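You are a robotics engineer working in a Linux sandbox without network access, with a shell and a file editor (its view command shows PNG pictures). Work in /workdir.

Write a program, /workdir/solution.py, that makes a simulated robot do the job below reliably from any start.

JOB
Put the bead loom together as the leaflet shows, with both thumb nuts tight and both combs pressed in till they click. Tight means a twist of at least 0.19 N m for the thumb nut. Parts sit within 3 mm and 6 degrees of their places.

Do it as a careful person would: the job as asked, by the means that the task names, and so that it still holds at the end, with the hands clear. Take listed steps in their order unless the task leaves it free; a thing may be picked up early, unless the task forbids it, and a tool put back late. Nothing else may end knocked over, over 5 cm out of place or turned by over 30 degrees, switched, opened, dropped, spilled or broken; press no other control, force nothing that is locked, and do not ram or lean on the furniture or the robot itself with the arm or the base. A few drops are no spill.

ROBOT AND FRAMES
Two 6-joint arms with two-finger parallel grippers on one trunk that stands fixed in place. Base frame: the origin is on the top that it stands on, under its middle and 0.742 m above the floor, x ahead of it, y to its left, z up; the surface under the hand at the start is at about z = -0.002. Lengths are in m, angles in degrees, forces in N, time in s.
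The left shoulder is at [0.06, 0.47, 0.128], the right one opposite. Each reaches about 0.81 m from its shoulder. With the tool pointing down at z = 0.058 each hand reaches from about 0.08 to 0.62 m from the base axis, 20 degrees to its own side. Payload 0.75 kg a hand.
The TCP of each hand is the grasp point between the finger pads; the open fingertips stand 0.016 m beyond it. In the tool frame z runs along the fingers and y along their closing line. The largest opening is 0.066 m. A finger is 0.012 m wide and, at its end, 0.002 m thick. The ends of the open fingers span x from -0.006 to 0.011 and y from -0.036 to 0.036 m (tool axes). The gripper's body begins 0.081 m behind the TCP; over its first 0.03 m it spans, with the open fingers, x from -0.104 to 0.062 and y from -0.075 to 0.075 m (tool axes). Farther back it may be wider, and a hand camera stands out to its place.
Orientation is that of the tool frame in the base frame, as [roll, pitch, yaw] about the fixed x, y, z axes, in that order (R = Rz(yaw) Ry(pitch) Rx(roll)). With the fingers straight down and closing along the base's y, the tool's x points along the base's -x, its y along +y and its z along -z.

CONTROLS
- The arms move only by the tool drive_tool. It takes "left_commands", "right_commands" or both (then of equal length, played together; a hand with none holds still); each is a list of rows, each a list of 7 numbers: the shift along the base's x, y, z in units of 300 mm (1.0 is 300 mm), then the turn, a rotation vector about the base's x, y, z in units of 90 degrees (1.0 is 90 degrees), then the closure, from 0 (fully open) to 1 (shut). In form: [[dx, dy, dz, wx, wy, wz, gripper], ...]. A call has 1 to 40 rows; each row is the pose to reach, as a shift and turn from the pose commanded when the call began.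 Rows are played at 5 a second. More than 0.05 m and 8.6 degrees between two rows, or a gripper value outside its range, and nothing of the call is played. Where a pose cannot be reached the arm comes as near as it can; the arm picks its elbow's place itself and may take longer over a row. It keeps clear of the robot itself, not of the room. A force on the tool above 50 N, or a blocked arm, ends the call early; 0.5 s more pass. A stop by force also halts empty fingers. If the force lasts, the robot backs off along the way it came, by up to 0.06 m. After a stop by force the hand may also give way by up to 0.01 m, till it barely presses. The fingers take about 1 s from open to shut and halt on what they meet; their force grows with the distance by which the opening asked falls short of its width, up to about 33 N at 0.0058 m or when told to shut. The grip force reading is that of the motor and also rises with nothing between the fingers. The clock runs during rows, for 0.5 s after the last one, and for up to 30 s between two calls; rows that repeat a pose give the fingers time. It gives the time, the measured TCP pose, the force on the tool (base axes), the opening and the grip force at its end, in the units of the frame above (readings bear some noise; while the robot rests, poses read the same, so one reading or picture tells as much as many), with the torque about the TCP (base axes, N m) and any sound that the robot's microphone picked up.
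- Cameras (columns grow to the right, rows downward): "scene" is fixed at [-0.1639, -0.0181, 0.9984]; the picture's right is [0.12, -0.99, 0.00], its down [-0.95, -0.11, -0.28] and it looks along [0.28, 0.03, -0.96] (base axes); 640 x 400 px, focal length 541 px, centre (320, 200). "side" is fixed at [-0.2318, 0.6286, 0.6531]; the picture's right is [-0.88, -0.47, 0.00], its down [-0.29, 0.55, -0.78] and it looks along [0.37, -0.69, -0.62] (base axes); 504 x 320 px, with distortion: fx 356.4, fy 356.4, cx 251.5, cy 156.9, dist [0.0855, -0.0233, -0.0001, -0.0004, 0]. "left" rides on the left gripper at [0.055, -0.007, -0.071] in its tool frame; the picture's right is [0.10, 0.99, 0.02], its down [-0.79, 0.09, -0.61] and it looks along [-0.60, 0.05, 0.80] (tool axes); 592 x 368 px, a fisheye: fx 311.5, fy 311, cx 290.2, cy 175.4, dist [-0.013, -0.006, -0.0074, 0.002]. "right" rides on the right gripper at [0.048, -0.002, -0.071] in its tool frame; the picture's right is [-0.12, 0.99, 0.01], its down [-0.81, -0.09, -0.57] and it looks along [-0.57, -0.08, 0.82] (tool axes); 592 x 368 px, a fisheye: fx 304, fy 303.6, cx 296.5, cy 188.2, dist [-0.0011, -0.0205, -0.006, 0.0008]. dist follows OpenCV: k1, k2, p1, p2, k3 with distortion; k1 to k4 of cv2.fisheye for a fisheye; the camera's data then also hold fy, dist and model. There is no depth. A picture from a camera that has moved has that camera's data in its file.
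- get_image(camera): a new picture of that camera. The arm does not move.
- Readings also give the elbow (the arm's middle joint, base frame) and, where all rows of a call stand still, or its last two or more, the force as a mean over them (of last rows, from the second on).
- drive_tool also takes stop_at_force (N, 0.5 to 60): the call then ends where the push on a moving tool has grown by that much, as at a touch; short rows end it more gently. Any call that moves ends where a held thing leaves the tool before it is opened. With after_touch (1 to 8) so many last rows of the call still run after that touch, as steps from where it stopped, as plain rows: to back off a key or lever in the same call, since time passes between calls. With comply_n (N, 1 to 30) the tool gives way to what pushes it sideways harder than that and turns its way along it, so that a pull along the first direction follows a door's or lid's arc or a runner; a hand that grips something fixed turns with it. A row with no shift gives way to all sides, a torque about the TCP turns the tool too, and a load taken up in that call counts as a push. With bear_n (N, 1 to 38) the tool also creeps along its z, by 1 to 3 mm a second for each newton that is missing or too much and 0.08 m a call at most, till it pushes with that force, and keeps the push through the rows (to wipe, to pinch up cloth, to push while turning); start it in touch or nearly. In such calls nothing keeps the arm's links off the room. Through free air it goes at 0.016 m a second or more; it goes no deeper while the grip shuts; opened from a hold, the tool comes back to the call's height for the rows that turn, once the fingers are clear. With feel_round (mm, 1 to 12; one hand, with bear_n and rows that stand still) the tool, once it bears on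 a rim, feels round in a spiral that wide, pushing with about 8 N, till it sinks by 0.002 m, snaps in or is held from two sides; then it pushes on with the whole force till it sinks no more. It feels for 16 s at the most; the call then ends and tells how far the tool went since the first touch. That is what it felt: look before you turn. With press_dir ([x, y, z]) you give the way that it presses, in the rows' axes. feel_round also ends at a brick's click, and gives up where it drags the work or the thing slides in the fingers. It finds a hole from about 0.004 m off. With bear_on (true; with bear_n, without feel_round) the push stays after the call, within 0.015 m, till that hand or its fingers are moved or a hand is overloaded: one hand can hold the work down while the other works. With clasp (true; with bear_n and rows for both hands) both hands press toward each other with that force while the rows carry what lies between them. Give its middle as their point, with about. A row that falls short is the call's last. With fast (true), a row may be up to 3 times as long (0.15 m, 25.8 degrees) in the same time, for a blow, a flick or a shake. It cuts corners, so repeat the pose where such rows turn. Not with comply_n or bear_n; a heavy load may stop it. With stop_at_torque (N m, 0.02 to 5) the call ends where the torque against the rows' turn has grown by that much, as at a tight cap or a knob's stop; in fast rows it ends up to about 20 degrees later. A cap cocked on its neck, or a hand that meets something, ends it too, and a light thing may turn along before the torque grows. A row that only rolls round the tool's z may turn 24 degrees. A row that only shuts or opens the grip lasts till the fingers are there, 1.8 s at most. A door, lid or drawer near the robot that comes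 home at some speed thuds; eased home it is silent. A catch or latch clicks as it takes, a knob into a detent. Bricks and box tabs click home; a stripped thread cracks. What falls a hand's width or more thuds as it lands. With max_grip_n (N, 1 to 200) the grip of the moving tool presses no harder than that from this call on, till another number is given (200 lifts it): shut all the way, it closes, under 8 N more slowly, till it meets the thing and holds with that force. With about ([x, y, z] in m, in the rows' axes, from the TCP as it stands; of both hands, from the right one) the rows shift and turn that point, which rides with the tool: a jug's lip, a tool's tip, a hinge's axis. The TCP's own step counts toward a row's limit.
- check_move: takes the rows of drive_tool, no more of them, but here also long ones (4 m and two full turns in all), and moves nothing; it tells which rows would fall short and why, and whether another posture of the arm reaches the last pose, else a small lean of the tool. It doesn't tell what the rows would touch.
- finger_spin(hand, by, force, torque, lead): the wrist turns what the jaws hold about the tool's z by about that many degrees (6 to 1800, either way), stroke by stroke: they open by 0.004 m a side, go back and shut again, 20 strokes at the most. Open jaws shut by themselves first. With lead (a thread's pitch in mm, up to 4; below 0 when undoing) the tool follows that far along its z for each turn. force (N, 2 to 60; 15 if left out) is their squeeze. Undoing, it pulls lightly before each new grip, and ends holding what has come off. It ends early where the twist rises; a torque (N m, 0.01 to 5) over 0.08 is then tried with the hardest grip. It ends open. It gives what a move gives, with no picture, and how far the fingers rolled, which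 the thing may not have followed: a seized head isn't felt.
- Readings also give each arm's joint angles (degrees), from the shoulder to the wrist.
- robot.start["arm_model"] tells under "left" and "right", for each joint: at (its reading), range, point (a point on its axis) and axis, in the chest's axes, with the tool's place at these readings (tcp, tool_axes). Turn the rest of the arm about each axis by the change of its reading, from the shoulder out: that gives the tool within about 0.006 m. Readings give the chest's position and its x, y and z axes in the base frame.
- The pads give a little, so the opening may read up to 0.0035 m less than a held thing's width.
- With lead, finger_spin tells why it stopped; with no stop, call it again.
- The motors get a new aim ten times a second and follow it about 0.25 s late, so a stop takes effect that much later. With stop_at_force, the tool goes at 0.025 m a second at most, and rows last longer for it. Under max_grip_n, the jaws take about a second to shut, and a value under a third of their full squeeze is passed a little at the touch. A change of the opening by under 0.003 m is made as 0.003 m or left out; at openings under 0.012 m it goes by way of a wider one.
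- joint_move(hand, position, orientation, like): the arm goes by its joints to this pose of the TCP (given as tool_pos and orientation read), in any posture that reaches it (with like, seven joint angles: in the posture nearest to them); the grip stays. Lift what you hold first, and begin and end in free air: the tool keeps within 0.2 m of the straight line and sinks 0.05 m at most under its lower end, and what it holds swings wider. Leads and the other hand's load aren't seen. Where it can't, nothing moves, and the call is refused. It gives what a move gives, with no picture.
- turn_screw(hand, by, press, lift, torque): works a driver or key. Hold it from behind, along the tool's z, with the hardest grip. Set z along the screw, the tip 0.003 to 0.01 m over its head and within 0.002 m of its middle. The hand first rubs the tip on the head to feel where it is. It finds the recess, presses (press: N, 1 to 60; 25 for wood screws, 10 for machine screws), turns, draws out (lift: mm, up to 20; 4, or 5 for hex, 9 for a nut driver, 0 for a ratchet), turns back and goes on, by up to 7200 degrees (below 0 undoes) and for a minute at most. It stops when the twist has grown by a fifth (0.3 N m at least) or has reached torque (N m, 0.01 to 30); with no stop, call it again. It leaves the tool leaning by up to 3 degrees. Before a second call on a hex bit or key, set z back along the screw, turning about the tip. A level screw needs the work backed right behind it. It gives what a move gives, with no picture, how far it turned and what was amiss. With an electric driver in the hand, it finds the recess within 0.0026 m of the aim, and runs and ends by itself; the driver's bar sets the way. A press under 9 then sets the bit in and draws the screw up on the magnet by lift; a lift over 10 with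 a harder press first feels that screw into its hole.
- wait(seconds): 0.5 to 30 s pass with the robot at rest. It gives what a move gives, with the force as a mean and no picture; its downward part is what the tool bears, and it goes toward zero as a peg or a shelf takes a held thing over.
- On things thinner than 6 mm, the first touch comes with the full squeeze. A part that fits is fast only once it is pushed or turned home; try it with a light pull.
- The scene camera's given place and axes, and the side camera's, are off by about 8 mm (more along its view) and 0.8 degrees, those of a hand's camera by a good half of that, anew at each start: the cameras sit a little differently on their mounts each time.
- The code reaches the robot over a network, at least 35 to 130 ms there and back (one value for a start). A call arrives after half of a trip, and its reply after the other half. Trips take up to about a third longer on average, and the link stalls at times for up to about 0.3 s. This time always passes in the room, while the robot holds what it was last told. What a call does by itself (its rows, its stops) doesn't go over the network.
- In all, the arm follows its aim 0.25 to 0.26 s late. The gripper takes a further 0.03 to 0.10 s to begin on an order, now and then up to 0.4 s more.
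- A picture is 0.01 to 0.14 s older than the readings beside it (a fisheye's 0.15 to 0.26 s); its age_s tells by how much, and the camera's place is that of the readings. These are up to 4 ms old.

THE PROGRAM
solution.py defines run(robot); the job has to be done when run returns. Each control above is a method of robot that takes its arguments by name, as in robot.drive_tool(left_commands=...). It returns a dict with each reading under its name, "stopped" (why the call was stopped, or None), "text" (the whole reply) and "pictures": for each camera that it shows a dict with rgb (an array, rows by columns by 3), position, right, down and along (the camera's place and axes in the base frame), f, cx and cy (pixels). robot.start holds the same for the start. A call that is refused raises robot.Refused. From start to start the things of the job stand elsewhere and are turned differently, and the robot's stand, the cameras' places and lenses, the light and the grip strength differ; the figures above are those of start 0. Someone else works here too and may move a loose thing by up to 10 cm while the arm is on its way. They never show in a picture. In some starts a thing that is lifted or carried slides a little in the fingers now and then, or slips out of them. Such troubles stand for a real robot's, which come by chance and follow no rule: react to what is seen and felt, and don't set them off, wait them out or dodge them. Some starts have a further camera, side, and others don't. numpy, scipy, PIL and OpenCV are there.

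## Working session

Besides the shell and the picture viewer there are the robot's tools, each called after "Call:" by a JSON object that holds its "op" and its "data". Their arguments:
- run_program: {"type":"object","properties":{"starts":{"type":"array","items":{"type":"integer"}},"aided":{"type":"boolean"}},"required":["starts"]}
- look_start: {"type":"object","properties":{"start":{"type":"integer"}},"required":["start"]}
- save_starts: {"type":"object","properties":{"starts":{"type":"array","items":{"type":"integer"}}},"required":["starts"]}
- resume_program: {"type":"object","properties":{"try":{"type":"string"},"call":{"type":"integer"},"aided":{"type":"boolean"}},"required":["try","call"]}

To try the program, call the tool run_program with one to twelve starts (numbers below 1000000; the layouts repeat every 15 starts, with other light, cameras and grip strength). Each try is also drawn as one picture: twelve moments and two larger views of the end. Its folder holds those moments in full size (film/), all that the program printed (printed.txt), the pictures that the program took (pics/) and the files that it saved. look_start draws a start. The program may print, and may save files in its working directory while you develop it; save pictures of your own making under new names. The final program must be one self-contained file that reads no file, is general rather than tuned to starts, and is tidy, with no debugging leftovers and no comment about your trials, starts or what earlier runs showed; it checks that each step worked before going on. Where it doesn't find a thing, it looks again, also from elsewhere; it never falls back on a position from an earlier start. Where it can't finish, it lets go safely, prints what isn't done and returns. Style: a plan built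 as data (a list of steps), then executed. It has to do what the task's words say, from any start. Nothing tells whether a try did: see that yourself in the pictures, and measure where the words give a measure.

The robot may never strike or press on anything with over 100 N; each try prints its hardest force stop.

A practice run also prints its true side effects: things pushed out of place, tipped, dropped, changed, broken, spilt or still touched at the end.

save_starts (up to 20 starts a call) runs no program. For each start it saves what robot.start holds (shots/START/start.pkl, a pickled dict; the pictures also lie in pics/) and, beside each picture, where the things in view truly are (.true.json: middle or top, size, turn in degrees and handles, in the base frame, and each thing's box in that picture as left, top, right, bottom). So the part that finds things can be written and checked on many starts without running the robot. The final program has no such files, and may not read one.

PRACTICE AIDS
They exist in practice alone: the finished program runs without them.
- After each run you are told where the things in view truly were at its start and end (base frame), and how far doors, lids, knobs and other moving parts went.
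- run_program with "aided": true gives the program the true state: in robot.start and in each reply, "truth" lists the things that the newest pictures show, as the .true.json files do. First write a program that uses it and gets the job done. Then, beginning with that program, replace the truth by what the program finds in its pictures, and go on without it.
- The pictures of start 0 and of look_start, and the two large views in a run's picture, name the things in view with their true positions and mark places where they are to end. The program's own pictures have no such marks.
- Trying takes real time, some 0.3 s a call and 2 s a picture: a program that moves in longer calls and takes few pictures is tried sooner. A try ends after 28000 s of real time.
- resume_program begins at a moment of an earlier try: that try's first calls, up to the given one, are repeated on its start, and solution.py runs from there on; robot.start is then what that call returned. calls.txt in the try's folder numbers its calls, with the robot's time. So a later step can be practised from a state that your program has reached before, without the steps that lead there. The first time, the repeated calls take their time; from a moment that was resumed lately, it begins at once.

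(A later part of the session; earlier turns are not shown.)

```bash
cd /workdir && ls && wc -l src/*.py && python3 dev/st.py 016
```

```text
build.sh
dev
old
pics
runs
shots
solution.py
src
start0
  141 src/a_geom.py
   94 src/b_shape.py
  185 src/c_models.py
  377 src/d_vision.py
  199 src/e_arm.py
  216 src/f_bench.py
  508 src/g_job.py
 1720 total
39 Ren1 Len0 !left end slipped! found>Len1 Rnu0 !right nut slipped! berth>Rnu2f(slid [6, 1, -3, -5, 11, 0]) Lnu0 !left nut slipped! found>Lnu0 !hand has no room for the left nut! Lnu0 !hand has no room for the left nut! Lnu0 !hand has no room for the left nut! Lnu0 !hand has no room for the left nut! Lnu0 !hand has no room for the left nut! !GAVE UP! !hand has no room for the left nut! Rco1~snap Lco0 !hand has no room for the left comb! Lco0 !hand has no room for the left comb! Lco0 !hand has no room for the left comb! Lco0 !hand has no room for the left comb! Lco0 !hand has no room for the left comb! Lco0 !hand has no room for the left comb! !GAVE UP! !hand has no room for the left nut! C !hand has no room for the left comb! C !hand has no room for the left comb! C !hand has no room for the left comb! C !hand has no room for the left comb! C !hand has no room for the left comb! C !hand has no room for the left comb! !GAVE UP! !hand has no room for the left nut! Rro1 Lro0 !hand has no room for the left roller! Lro0 !hand has no room for the left roller! Lro0 !hand has no room for the left roller! Lro0 !hand has no room for the left roller! Lro0 !hand has no room for the left roller! Lro0 !hand has no room for the left roller! !GAVE UP! !hand has no room for the left nut! Rsp1f | seat 0.58 look 0.16 F 16
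40 Ren1f Len0(slid [0, 0, 12, 0, 0, 0]) !left end slipped! found>Len1 Rnu1 Lnu0 !left nut slipped! berth>Lnu0 Rco0 !right comb slipped! Rco0 !right comb is nowhere to be seen! Rco0 !right comb is nowhere to be seen! berth>Rco0 !right comb slipped! Rco0 !right comb is nowhere to be seen! Rco0 !right comb is nowhere to be seen! !GAVE UP! found>C !hand has no room for the right comb! !hand has no room for the right comb! C !hand has no room for the right comb! !hand has no room for the right comb! C !hand has no room for the right comb! !hand has no room for the right comb! C !hand has no room for the right comb! !hand has no room for the right comb! C !hand has no room for the right comb! !hand has no room for the right comb! C !hand has no room for the right comb! !hand has no room for the right comb! !GAVE UP! Lco1~snap Rro0 !right roller slipped! Rro0 !right roller is nowhere to be seen! Rro0 !right roller is nowhere to be seen! Rro0 !right roller is nowhere to be seen! Rro0 !right roller is nowhere to be seen! Rro0 !right roller is nowhere to be seen! !GAVE UP! Lro1 Rsp0 !right spool slipped! berth>Rsp0 | seat 0.53 look 0.25 F 23
41 Ren1 Len1 Rnu0 !right nut slipped! berth>Rnu0 Lnu1 Rco1f~snap Lco1~snap Rro1 Lro1f Rsp1f | seat 0.44 look 0.5 F 19
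42 Ren0 !right end is not where it was! found>Ren0 !right end slipped! found>Ren1 Len1 Rnu1 Lnu1 Rco1f C32~snap Lco1 C38~snap Rro1 Lro0 !left roller slipped! berth>Lro1f Rsp0~thud !right spool slipped! found>Rsp0 !hand has no room for the right spool! Rsp0 !hand has no room for the right spool! Rsp0 !hand has no room for the right spool! Rsp0 !hand has no room for the right spool! Rsp0 !hand has no room for the right spool! !GAVE UP! !hand has no room for the right spool! | seat 0.56 look 0.19 F 39
43 Ren1 Len1 Rnu1 Lnu4ffff Rco0 !right comb slipped! Rco0 !right comb is nowhere to be seen! Rco0 !right comb is nowhere to be seen! Rco0 !right comb is nowhere to be seen! Rco0 !right comb is nowhere to be seen! Rco0 !right comb is nowhere to be seen! !GAVE UP! C !right comb is nowhere to be seen! found>C !right comb is not where it was! found>C !right comb is not where it was! C !right comb is nowhere to be seen! C !row 8 steps farther than a row can; nothing moved! C !row 8 steps farther than a row can; nothing moved! !GAVE UP! !row 8 steps farther than a row can; nothing moved! Lco0 !left comb slipped! berth>Lco1f~snap Rro2ff Lro1 Rsp0 !right spool slipped! Rsp1 | seat 0.49 look 0.0 F 25
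44 Ren0 !right end does not lie still! Ren0 !right end slipped! found>Ren1 Len1 Rnu1f Lnu0 !left nut slipped! found>Lnu0 found>Lnu0 found>Lnu1 Rco1f~snap Lco1~snap Rro1ff Lro0(grips 2) !left roller slipped! berth>Lro1f Rsp0~thud !right spool slipped! found>Rsp1 | seat 0.54 look 0.21 F 21
45 Ren0 !right end slipped! berth>Ren2ff Len0 !left end slipped! Len2f Rnu1f Lnu1 Rco1~snap Lco1f~snap Rro1f Lro3fff Rsp0~thud !right spool slipped! found>Rsp0 found>Rsp1 | seat 0.5 look 0.49 F 25
46 Ren2f Len2f Rnu0 !right nut slipped! found>Rnu1 Lnu0 !left nut slipped! found>Lnu0 !hand met something! Lnu0 found>Lnu1 Rco1f~snap Lco1f~snap Rro1f Lro2f Rsp0 !right spool slipped! found>Rsp0 !hand has no room for the right spool! found>Rsp0 found>Rsp1 | seat 0.52 look 0.14 F 26
47 Ren1 Len1ff Rnu0 !right nut slipped! found>Rnu0(grips 3) !fingers missed the right nut! found>Rnu0 !right nut is not where it was! found>Rnu0 !right nut is not where it was! found>Rnu0 !hand has no room for the right nut! !hand has no room for the right nut! Rnu0 !hand has no room for the right nut! !hand has no room for the right nut! !GAVE UP! Lnu0 !left nut slipped! found>Lnu1 Rco1~snap Lco1f~snap Rro1 Lro3ffff Rsp0 !right spool slipped! found>Rsp0 !hand has no room for the right spool! Rsp0 !hand has no room for the right spool! Rsp0 !hand has no room for the right spool! Rsp0 !hand has no room for the right spool! Rsp0 !hand has no room for the right spool! !GAVE UP! !hand has no room for the right spool! | seat 0.55 look 0.0 F 26
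48 Ren1 Len1 Rnu0 !right nut slipped! found>Rnu1 Lnu0 !left nut slipped! found>Lnu0 !left nut is not where it was! found>Lnu0 !left nut is not where it was! found>Lnu0 !left nut is not where it was! found>Lnu0 !left nut is not where it was! found>Lnu0 !left nut is not where it was! !GAVE UP! Rco1~snap Lco0(slid [3, 0, 2, 0, 3, 0]) !left comb slipped! berth>Lco0 !fingers missed the left comb! berth>Lco0 !fingers missed the left comb! berth>Lco0 !fingers missed the left comb! berth>Lco0 !left comb is not where it was! berth>Lco0 !fingers missed the left comb! !GAVE UP! C !left comb is nowhere to be seen! berth>C !left comb is not where it was! berth>C !fingers missed the left comb! berth>C !left comb is not where it was! C !left comb is nowhere to be seen! berth>C !left comb is not where it was! !GAVE UP! Rro0 !right roller slipped! Rro0 !right roller is nowhere to be seen! Rro0 !right roller is nowhere to be seen! Rro0 !right roller is nowhere to be seen! Rro0 !right roller is nowhere to be seen! Rro0 !right roller is nowhere to be seen! !GAVE UP! Lro1 Rsp1 | seat 0.47 look 0.0 F 23
```

```bash
cd /workdir && cat src/g_job.py
```

```text
# ---------------------------------------------------------------- the steps

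JOSTLED = np.array([1, 1, 0, 0, 0, 0.7])
TUMBLED = np.array([2, 2, 1.5, 3, 3, 3])
SLID = np.array([1.5, 0.25, 1.5, 0.7, 2.5, 0.7])


class Job(Bench):
    """Looks, moves and the steps that are made of them."""

    def log(self, *a):  #DEV
        pass  #DEV
  #DEV
    def refit(self, picture, things, thing, spreads, pivot=(0, 0, 0), enough=0.6, count=3):
        """Fits things, allowing for ever larger moves of one thing; tells whether that one is seen."""
        before, tries = self.world.save(), []
        for spread in spreads:
            self.world.restore(before)
            thing.loosen(spread, pivot)
            merit = self.world.fit(picture, things, enough=enough, count=count)
            family = self.family(thing)
            share = sum(t.share * t.shown for t in family) / (sum(t.shown for t in family) + 3) - 0.05 * spread.any()
            tries.append((merit + share, share, self.world.save()))
            if share > enough:
                break
        _, share, after = max(tries, key=lambda entry: entry[0])
        self.world.restore(after if share > 0.42 else before)
        self.log("look", thing.name, share, len(tries))
        return share > 0.42

    def look(self, arm, thing=None):
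        """Looks with a hand's camera. Tells whether thing is seen, where it was or near there."""
        picture, things = self.picture(arm.side), self.family(self.table)[1:]
        seen = self.refit(picture, things, thing or self.table, np.outer((0, 4, 12) if thing else 0, JOSTLED))
        if arm.load:
            self.refit(picture, [arm.load], arm.load, np.outer((0, 2, 3.5), SLID), arm.load.rest.grip, 0.72, 8)
        return seen

    def expect(self, arm, thing):
        if not self.look(arm, thing):
            self.lose(thing)
            raise Trouble(f"the {thing.name} is not where it was")

    def lose(self, thing):
        thing.put(self.table, self.table.view(thing.pose), np.zeros(6))
        thing.lost, thing.seated = True, False

    def clear(self, arm, tool):
        """This pose, raised till the open hand has room."""
        while self.room(apply(arm.tucked(tool), hand_points(FULL_OPENING))).min() < 14:
            tool = raised(tool, 5)
        return arm.tucked(tool)

    def view_of(self, arm, spot, height, aside=0):
        """Takes a picture of a spot from above, and fits what is known to it."""
        tool = flat(*spot[:2], height, arm.easy_yaw(spot)) @ DOWN @ flat(0.36 * height - 25, aside)
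        tool[1, 3] = np.clip(tool[1, 3] * arm.sign, -20, 310) * arm.sign
        tool[0, 3] = np.clip(tool[0, 3], 130 - 0.22 * abs(tool[1, 3]), self.leaflet.pose[0, 3] - 60)
        self.travel(arm, self.clear(arm, tool))
        picture = self.picture(arm.side)
        self.world.fit(picture, self.family(self.table)[1:])
        return picture

    def in_berth(self, arm, part):
        """Looks whether a lost part stands in or near its seat, or its place on the board, after all."""
        last = part.local
        for parent, local in ((part.holder, raised(part.seat, part.kind.perch)), (self.boards[arm.side], part.home)):
            if parent.known and length((parent.at(local) - part.pose)[:3, 3]) < 70:
                picture = self.view_of(arm, parent.at(local)[:3, 3], parent.at(local)[2, 3] + 60 + part.shape.radius)
                part.put(parent, local, [0.5, 0.5, 0.5 + 0.6 * part.kind.perch, 0.5, 0.5, 0.5])
                part.lost = False
                seen = self.refit(picture, self.family(parent), part, np.outer((0, 1, 2.5), TUMBLED), part.shape.middle)
                if seen and part.share > 0.52 and part.shown > 20:
                    self.log("BERTH", part.share, part.shown, step_between(local, part.local))
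                    part.rest = part.rests[0]
                    part.seated = parent is part.holder and part.kind.sits(step_between(part.seat, part.local))
                    return True
                part.put(self.table, last, np.zeros(6))
                part.lost = True
        return False

    def sightings(self, arm, thing):
        """Looks for a lost thing from several places; yields each likely spot."""
        last, checked = thing.middle, []
        for shift in ((0, 0, 0), (-80, 60, 0), (90, 60, 0), (0, -130, 0), (0, 180, 0), (0, -280, 0)):
            spot = last + np.multiply(shift, [1, arm.sign, 1])
            picture = self.view_of(arm, spot, 170, self.world.random.uniform(-20, 20))
            for merit, middle, _, _ in self.search(picture, thing, spot, 170):
                if merit > 0.2 and all(length(middle - other) > 20 for other in checked):
                    self.log("likely", merit, middle)
                    checked.append(middle)
                    yield middle

    def confirm(self, arm, thing, spot):
        """Looks at a spot from two sides near by; tells whether both views show the thing, lying the same way."""
        height = spot[2] + 75 + 0.5 * thing.shape.radius
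        results = self.search(self.view_of(arm, spot, height, -25), thing, spot, 25)
        self.log("close", [(round(float(r[0]), 2), r[2].angle) for r in results[:5]])
        if not results or results[0][0] < 0.25:
            return False
        first = {rest: merit for merit, _, rest, _ in results[::-1]}
        results = self.search(self.view_of(arm, spot, height, 25), thing, results[0][1], 25)
        self.log("close", [(round(float(r[0]), 2), r[2].angle) for r in results[:5]])
        results = [(0.6 * merit + 0.4 * first.get(rest, 0), rest, state) for merit, _, rest, state in results]
        merit, rest, state = max(results, key=lambda result: result[0], default=(0, None, None))
        if merit > 0.32:
            self.world.restore(state)
            thing.rest, thing.lost = rest, False
            self.log("FOUND", thing.middle, yaw_of(thing.pose), tilt_of(thing.pose))
        return not thing.lost

    def find(self, arm, thing):
        if thing is not self.base and self.in_berth(arm, thing):
            return
        if not any(self.confirm(arm, thing, spot) for spot in self.sightings(arm, thing)):
            raise Trouble(f"the {thing.name} is nowhere to be seen")

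    def travel(self, arm, goal):
        """Goes up, across at a height that clears everything, and down to goal."""
        points, height = hand_points(max(arm.width, arm.opening)), max(arm.pose[2, 3], goal[2, 3])
        if arm.load:
            points = np.vstack([points, apply(arm.load.local, arm.load.points)])
        elif length(goal[:2, 3] - arm.pose[:2, 3]) > 60:
            height = max(height, 130)
        way = [arm.tucked(level(T, height)) for T in arm.way_to(goal)]
        while self.room(np.vstack([apply(level(T, height), points) for T in way])).min() < 16:
            height += 6
        arm.go(*[arm.tucked(level(T, height)) for T in way], arm.tucked(goal))

    def park(self, arm):
        goal = flat(200, 260 * arm.sign, 160, -45 * arm.sign) @ DOWN
        if length(goal[:3, 3] - arm.pose[:3, 3]) > 60:
            self.travel(arm, goal)

    def withdraw(self, arm):
        """Rises till the fingers have room to open, and opens them if they are empty."""
        back = arm.pose @ flat(z=-15)
        arm.go(back, self.clear(arm, raised(back, 20)), pace=10)
        if not arm.load:
            arm.grip(FULL_OPENING)

    def cramped(self, tool, opening, part):
        """How much room a hand lacks in this pose."""
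        points = hand_points(opening)
        wanted = np.minimum(0.5 + 0.3 * (FINGERTIP - points[:, 2]), 12)
        return np.maximum(wanted - self.room(apply(tool, points), [part]), 0).max()

    def choose(self, arm, part, options):
        """Of options (cost, tool's pose, result), the result of the cheapest with room and in reach."""
        options = {tuple(option[1].round(2).ravel()): option for option in options}.values()
        options = [(cost + 10 * self.cramped(tool, part.rest.width + 8, part), tool, result)
                   for cost, tool, result in sorted(options, key=lambda option: option[0])[:300]]
        for cost, tool, result in sorted(options, key=lambda option: option[0]):
            if self.cramped(tool, part.rest.width + 8, part) < 10 and arm.reaches(tool):
                self.log("chose", cost, yaw_of(tool), tilt_of(tool @ DOWN), self.cramped(tool, part.rest.width + 8, part))
                return result
        raise Trouble(f"the hand has no room for the {part.name}")

    def choose_grip(self, arm, part):
        """The best pose of the tool for taking the part as it lies, in the part's frame."""
        rest, easy, options = part.rest, arm.easy_yaw(part.middle), []
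        halfway = (rest.angle + rest.righted) / 2
        twins = part.kind.twins if rest.angle % 180 == 0 else [np.eye(4)]
        for twin, turn, lean in itertools.product(twins, (-90, 90), range(-30, 31, 5)):
            grip = twin @ rest.tipped(lean - halfway) @ flat(yaw=turn + 90 * rest.axis) @ DOWN @ pose(-PAD)
            grip = pose(np.multiply(rest.grip, part.scale)) @ grip
            tool = part.pose @ grip
            options.append((1.5 * (abs(lean) + tilt_of(tool @ DOWN) * (rest.angle == 0))
                            + 0.5 * abs(wrap(yaw_of(tool) - easy)), tool, grip))
        grip = self.choose(arm, part, options)
        return inv(part.pose) @ raised(part.pose @ grip, min(self.cramped(part.pose @ grip, rest.width + 8, part), 3))

    def pick(self, arm, part):
        """Takes a part up. One that cannot be righted where it lies is taken as it is, to be laid elsewhere."""
        if part.rest.angle and not self.safely(self.choose_grip, arm, part):
            part.rest = part.rest._replace(righted=part.rest.angle)
        rest, grip = part.rest, self.choose_grip(arm, part)
        width = rest.width * part.scale

        def goal(back=0):
            return part.pose @ grip @ flat(z=-back)
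        arm.opening = FULL_OPENING
        self.travel(arm, goal(50))
        self.expect(arm, part)
        arm.opening = min(width + 16, FULL_OPENING)
        arm.go(goal(22), pace=10)
        before = part.local
        self.expect(arm, part)
        if length(step_between(before, part.local)[:2]) > 4:
            raise Trouble(f"the {part.name} does not lie still")
        arm.go(goal(12), pace=6)
        arm.trim(goal(12), 2)
        arm.opening = width + 9
        for lift in (0, 2, 4):
            arm.lower(raised(goal(), lift), 1.3)
            arm.trim(goal(), 1)
            arm.grip(0, max_grip_n=200)
            if arm.width < width + 2.5:
                break
            arm.grip(arm.width + 4)
        if abs(arm.width - width + 0.5) > 3:
            self.lose(part)
            raise Trouble(f"the fingers missed the {part.name}")
        local = inv(arm.pose) @ part.pose
        local[1, 3] -= apply(local, np.multiply(rest.grip, part.scale))[1]
        if part.parent in self.boards.values():
            part.parent.loosen(JOSTLED)
        part.put(arm.wrist, local, np.zeros(6))
        arm.load, part.fast = part, False
        arm.go(raised(arm.pose, 15), pace=5, free=False)
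        arm.go(raised(arm.pose, 12), pace=10)
        part.loosen(SLID, rest.grip)
        self.look(arm)
        self.log("in hand", step_between(local, part.local))

    def release(self, arm):
        arm.grip(min(arm.width + 10, FULL_OPENING))
        arm.load = None
        self.withdraw(arm)

    def set_down(self, arm, part):
        """Puts a held part on a free patch of the parts board, nearer to upright than it lay."""
        board, rest, options = self.boards[arm.side], part.rest, []
        spin = flat(yaw=(rest.angle == 180) * (90 - np.arctan2(*-part.local[2, 1::-1]) / RAD))
        lying = part.shape.lying(rest.tipped(rest.righted) @ spin)
        for x, y, yaw in itertools.product((0, 40, 75), (-35, -5), range(0, 360, 20)):
            T = board.at(flat(x, y * arm.sign, BOARD_TOP, yaw) @ lying)
            tool = T @ inv(part.local)
            if self.room(apply(raised(T, 12), part.points)).min() > 10 and abs(x) + part.shape.radius < 115:
                awkward = abs(T[:3, 2] @ arm.outward(T[:3, 3]) - 0.2)
                options.append((0.3 * abs(wrap(yaw_of(tool) - arm.easy_yaw(T[:3, 3]))) + 50 * awkward, tool, tool))
        goal = self.choose(arm, part, options)
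        self.travel(arm, raised(goal, 25))
        part.loosen(SLID, rest.grip)
        self.look(arm)
        arm.go(raised(arm.pose, 8 - self.room(apply(part.pose, part.points)).min()), pace=4)
        arm.sink(arm.pose, apply(part.pose, part.points)[:, 2].min() - board.at(flat(z=BOARD_TOP))[2, 3])
        self.lose(part)
        self.release(arm)

    def insert(self, arm, part):
        """Lines a held part up over its seat, lowers it in and lets go."""
        kind, rest, entry = part.kind, part.rest, part.kind.entry * part.scale
        easy = flat(yaw=yaw_of(self.base.pose) - 90 - 90 * arm.sign * (kind.twins is ROUND)) @ DOWN
        tools = [(part.holder.at(part.seat @ twin) @ inv(part.local), part.seat @ twin) for twin in kind.twins]
        seat = self.choose(arm, part, [(length(step_between(easy, tool)[3:]), tool, T) for tool, T in tools])

        def goal(height=0):
            return raised(part.holder.at(seat) @ inv(part.local), height)

        def off():
            return step_between(part.holder.at(seat), part.pose)

        def check(slid):
            self.base.loosen(JOSTLED)
            part.loosen(slid * SLID, rest.grip)
            self.expect(arm, self.base)
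        self.travel(arm, goal(entry + 15) @ flat(-25 if kind is KINDS["end"] else -5))
        check(1)
        arm.go(goal(entry + 22), goal(entry + 12), pace=10)
        for _ in range(4):
            key = apply(part.local, (-20 if kind is KINDS["end"] else 0, 0, 0))
            arm.lower(goal(entry + 4), 2)
            arm.trim(goal(entry + 4), 1.5, key)
            check(0.3)
            self.log("hover", off())
            arm.trim(goal(entry + 4), 0.4, key)
            self.log("trimmed", off())
            arm.sink(goal(off()[2]), off()[2] - kind.perch, off()[2] - entry + 7, key)
            self.log("touch", off())
            for _ in range(2):
                if off()[2] > kind.perch + 2.5 and length(off()[:2]) < 5:
                    arm.play([arm.aim] * 5, bear_n=4, feel_round=3, press_dir=[0, 0, -1])
                    self.log("felt", off())
                    arm.sink(arm.pose, off()[2] - kind.perch)
                    self.log("down", off())
            check(0.7)
            self.log("seen", off())
            if kind.sits(off()):
                break
            arm.go(raised(arm.pose, entry + 12 - off()[2]), pace=4, free=False)
        else:
            raise Trouble(f"the {part.name} does not go in")
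        part.put(part.holder, raised(seat, kind.perch), [0.4, 0.4, 0.3 + 0.2 * kind.perch, 0.4, 0.4, 0.4])
        part.rest, part.seated = kind.rests[0], True
        self.release(arm)

    def verify(self, arm, *parts):
        """Looks whether parts sit in their seats."""
        self.base.loosen([1.5, 1.5, 0, 0, 0, 2], self.base.view(parts[0].pose)[:3, 3])
        self.expect(arm, self.base)
        for part in parts:
            self.log("seated", part.share, part.shown, step_between(part.seat, part.local)[:3])
            if part.shown > 20 and part.share < 0.36:
                self.lose(part)
                raise Trouble(f"the {part.name} is not in its seat")

    def fit(self, arm, part):
        if not arm.load:
            self.pick(arm, part)
        if part.rest.righted:
            self.set_down(arm, part)
        else:
            self.insert(arm, part)
            self.verify(arm, part)

    def tighten(self, arm, nut):
        """Spins a nut down with a light grip that may slip, and turns its last stretch with a hard one."""
        width = 26 * nut.scale + 8
        points, twists = hand_points(width), [0, 0, 0]
        points = points[points[:, 2] < -5]

        def height():
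            return (nut.local[2, 3] - FOOT_TOP) * nut.scale

        def goal(turn=0):
            lift = np.clip(height() - 2, 0, 6) + 8
            return nut.holder.at(raised(nut.seat, lift)) @ flat(yaw=180 + turn) @ DOWN @ pose(-PAD)

        def turned():
            return step_between(goal(), arm.pose)[5]

        def turn_to(end, swing, **options):
            turns = np.linspace(turned(), end, int(1.1 * abs(end - turned()) / swing) + 2)[1:]
            arm.go(*[goal(turn) for turn in turns], swing=swing, using=WRIST, **options)

        def wring(end):
            """The steps shrink as the twist grows; a push keeps the loom from turning along."""
            strained = 0
            for _ in range(20):
                if turned() < end + 1 or nut.fast or strained > 25:
                    break
                step = np.clip(min((TWIST - arm.twist) / 0.022, turned() - end), 3, 14)
                strained += step * (arm.twist > SNUG)
                if arm.push < 8:
                    arm.press(12)
                turn_to(turned() - step, 7.5, free=False)
                self.log("wring", arm.twist)
                if arm.twist > SNUG:
                    twists.append(arm.twist)
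                    patience = min(0.003 * len(twists), 0.08)
                    nut.fast = arm.twist > TWIST or np.mean(sorted(twists)[-3:]) > TIGHT - patience
            arm.go(arm.pose, free=False)
        self.travel(arm, raised(goal(), 40))
        self.expect(arm, self.base)
        arm.opening = width
        arm.go(raised(goal(), 30), pace=5, rest=3)
        arm.go(raised(goal(), 14), pace=6)
        arm.trim(goal(), 1.5)
        for _ in range(14):
            sweep = max([20] + [a for a in range(20, 61, 4) if all(
                self.room(apply(goal(turn), points), [nut]).min() > 3.5 for turn in (-a, a))])
            loose = 360 * (height() - 1.2)
            self.log("sweep", sweep, height(), step_between(goal(), arm.pose)[:3])
            for _ in range(5):
                if abs(arm.pose[2, 3] - goal()[2, 3]) > 2:
                    arm.lower(goal(turned()), 1.2)
                turn_to(sweep, 22, fast=True)
                self.log("at", step_between(arm.pose, goal(sweep)))
                arm.trim(goal(sweep), 1.3)
                arm.grip(0, max_grip_n=10 if loose > 0 else 200)
                if loose > 0:
                    turn_to(-sweep, 7.5, free=False)
                    loose = (loose - 2 * sweep) * (arm.twist < SNUG)
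                    self.log("spin", arm.twist)
                else:
                    wring(-sweep)
                arm.grip(width)
                if nut.fast:
                    break
            if nut.fast:
                self.withdraw(arm)
            else:
                turn_to(0, 22, fast=True)
            nut.loosen([0, 0, 1.5, 0, 0, 0])
            self.verify(arm, nut)
            if nut.fast:
                break
        nut.fast &= height() < 2.5
        if not nut.fast:
            raise Trouble(f"the {nut.name} does not get tight on its seat")

    def click(self, arm, comb):
        """Presses on a comb's back with the shut fingertips, ever harder, till it snaps in."""
        def goal(height):
            return comb.holder.at(raised(comb.seat, COMB_TOP + height)) @ flat(yaw=180) @ DOWN @ pose(-TIP)
        self.travel(arm, goal(30))
        self.verify(arm, comb)
        arm.grip(0, max_grip_n=200)
        arm.lower(goal(4), 2)
        arm.trim(goal(4), 0.6, TIP)
        arm.sink(goal(4), 4, 7, TIP)
        resting = arm.aim
        for force in range(14, 46, 6):
            if comb.fast or length(step_between(goal(0), arm.pose)[:3]) > 5:
                break
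            arm.press(force, TIP)
            self.log("pressed", force, arm.push, step_between(goal(0), arm.pose)[:3])
        arm.play([resting])
        self.withdraw(arm)
        self.verify(arm, comb)
        if not comb.fast:
            raise Trouble(f"the {comb.name} did not click")

    def approach(self, arm):
        """Brings a hand from its start over its board, and looks at that."""
        board = self.boards[arm.side]
        arm.go(arm.tucked(raised(board.pose, 180) @ flat(20, 0, 0, -45 * arm.sign) @ DOWN))
        self.look(arm, board)

    def inspect(self, arm):
        """Looks whether all parts on this side are still in their seats."""
        self.make_way(arm)
        self.view_of(arm, self.parts[arm.side, "end"].middle, 135)
        self.verify(arm, *[part for (side, _), part in self.parts.items() if side == arm.side and part.seated])

    def make_way(self, arm):
        for other in self.arms.values():
            if other is not arm:
                self.park(other)

    def let_go(self, arm):
        self.recover(arm)
        if arm.load:
            self.set_down(arm, arm.load)

    def recover(self, arm):
        """After trouble: notes a loss, lets go of anything that is not carried and rises clear."""
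        if arm.load and arm.width < 1.5:
            self.lose(arm.load)
            arm.load = None
        if not arm.load and arm.opening == 0:
            arm.grip(min(arm.width + 8, FULL_OPENING))
        self.withdraw(arm)

    def is_done(self, step):
        part = self.parts[step.side, step.part]
        return part.seated and (step.action == "fit" or part.fast)

    def safely(self, action, *arguments):
        """Tells whether an action went through without trouble."""
        try:
            action(*arguments)
        except (Trouble, self.robot.Refused) as trouble:
            self.log("TROUBLE", trouble)
            print("Trouble:", trouble)
            return False
        return True

    def advance(self, step, shaken):
        """One go at a step: after trouble the hand is freed first, and what is lost is looked for."""
        arm, part = self.arms[step.side], self.parts[step.side, step.part]
        self.log("STEP", *step)
        if shaken:
            self.recover(arm)
        self.make_way(arm)
        for thing in (self.base, part):
            if thing.lost:
                self.find(arm, thing)
        if not self.is_done(step):
            getattr(self, step.action if part.seated else "fit")(arm, part)

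    def attempt(self, step):
        """Works at a step till it is done; tells whether that came about."""
        smooth = True
        for _ in range(ATTEMPTS):
            if smooth and self.is_done(step):
                break
            smooth = self.safely(self.advance, step, not smooth)
        return self.is_done(step)


# ---------------------------------------------------------------- the plan

class Step(NamedTuple):
    action: str
    side: str
    part: str

    def __str__(self):
        return f"{self.action} the {self.side} {self.part}"


LEAFLET = (("end", ["fit"]), ("nut", ["fit", "tighten"]), ("comb", ["fit", "click"]), ("roller", ["fit"]))
PLAN = [Step(action, side, part) for part, actions in LEAFLET for side in SIDES for action in actions]
PLAN.append(Step("fit", "right", "spool"))
ATTEMPTS, ROUNDS = 8, 3
SNUG, TIGHT, TWIST = 0.14, 0.3, 0.38


def run(robot):
    job = Job(robot)
    job.survey()
    for arm in job.arms.values():
        job.safely(job.approach, arm)
    for _ in range(ROUNDS):
        if not all(job.attempt(step) for step in PLAN):
            for arm in job.arms.values():
                job.safely(job.let_go, arm)
            break
        if all([job.safely(job.inspect, arm) for arm in job.arms.values()]):
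            break
    for arm in job.arms.values():
        job.safely(job.park, arm)
    undone = [str(step) for step in PLAN if not job.is_done(step)]
    print("Not done: " + ", ".join(undone) if undone else "The loom is together.")
```

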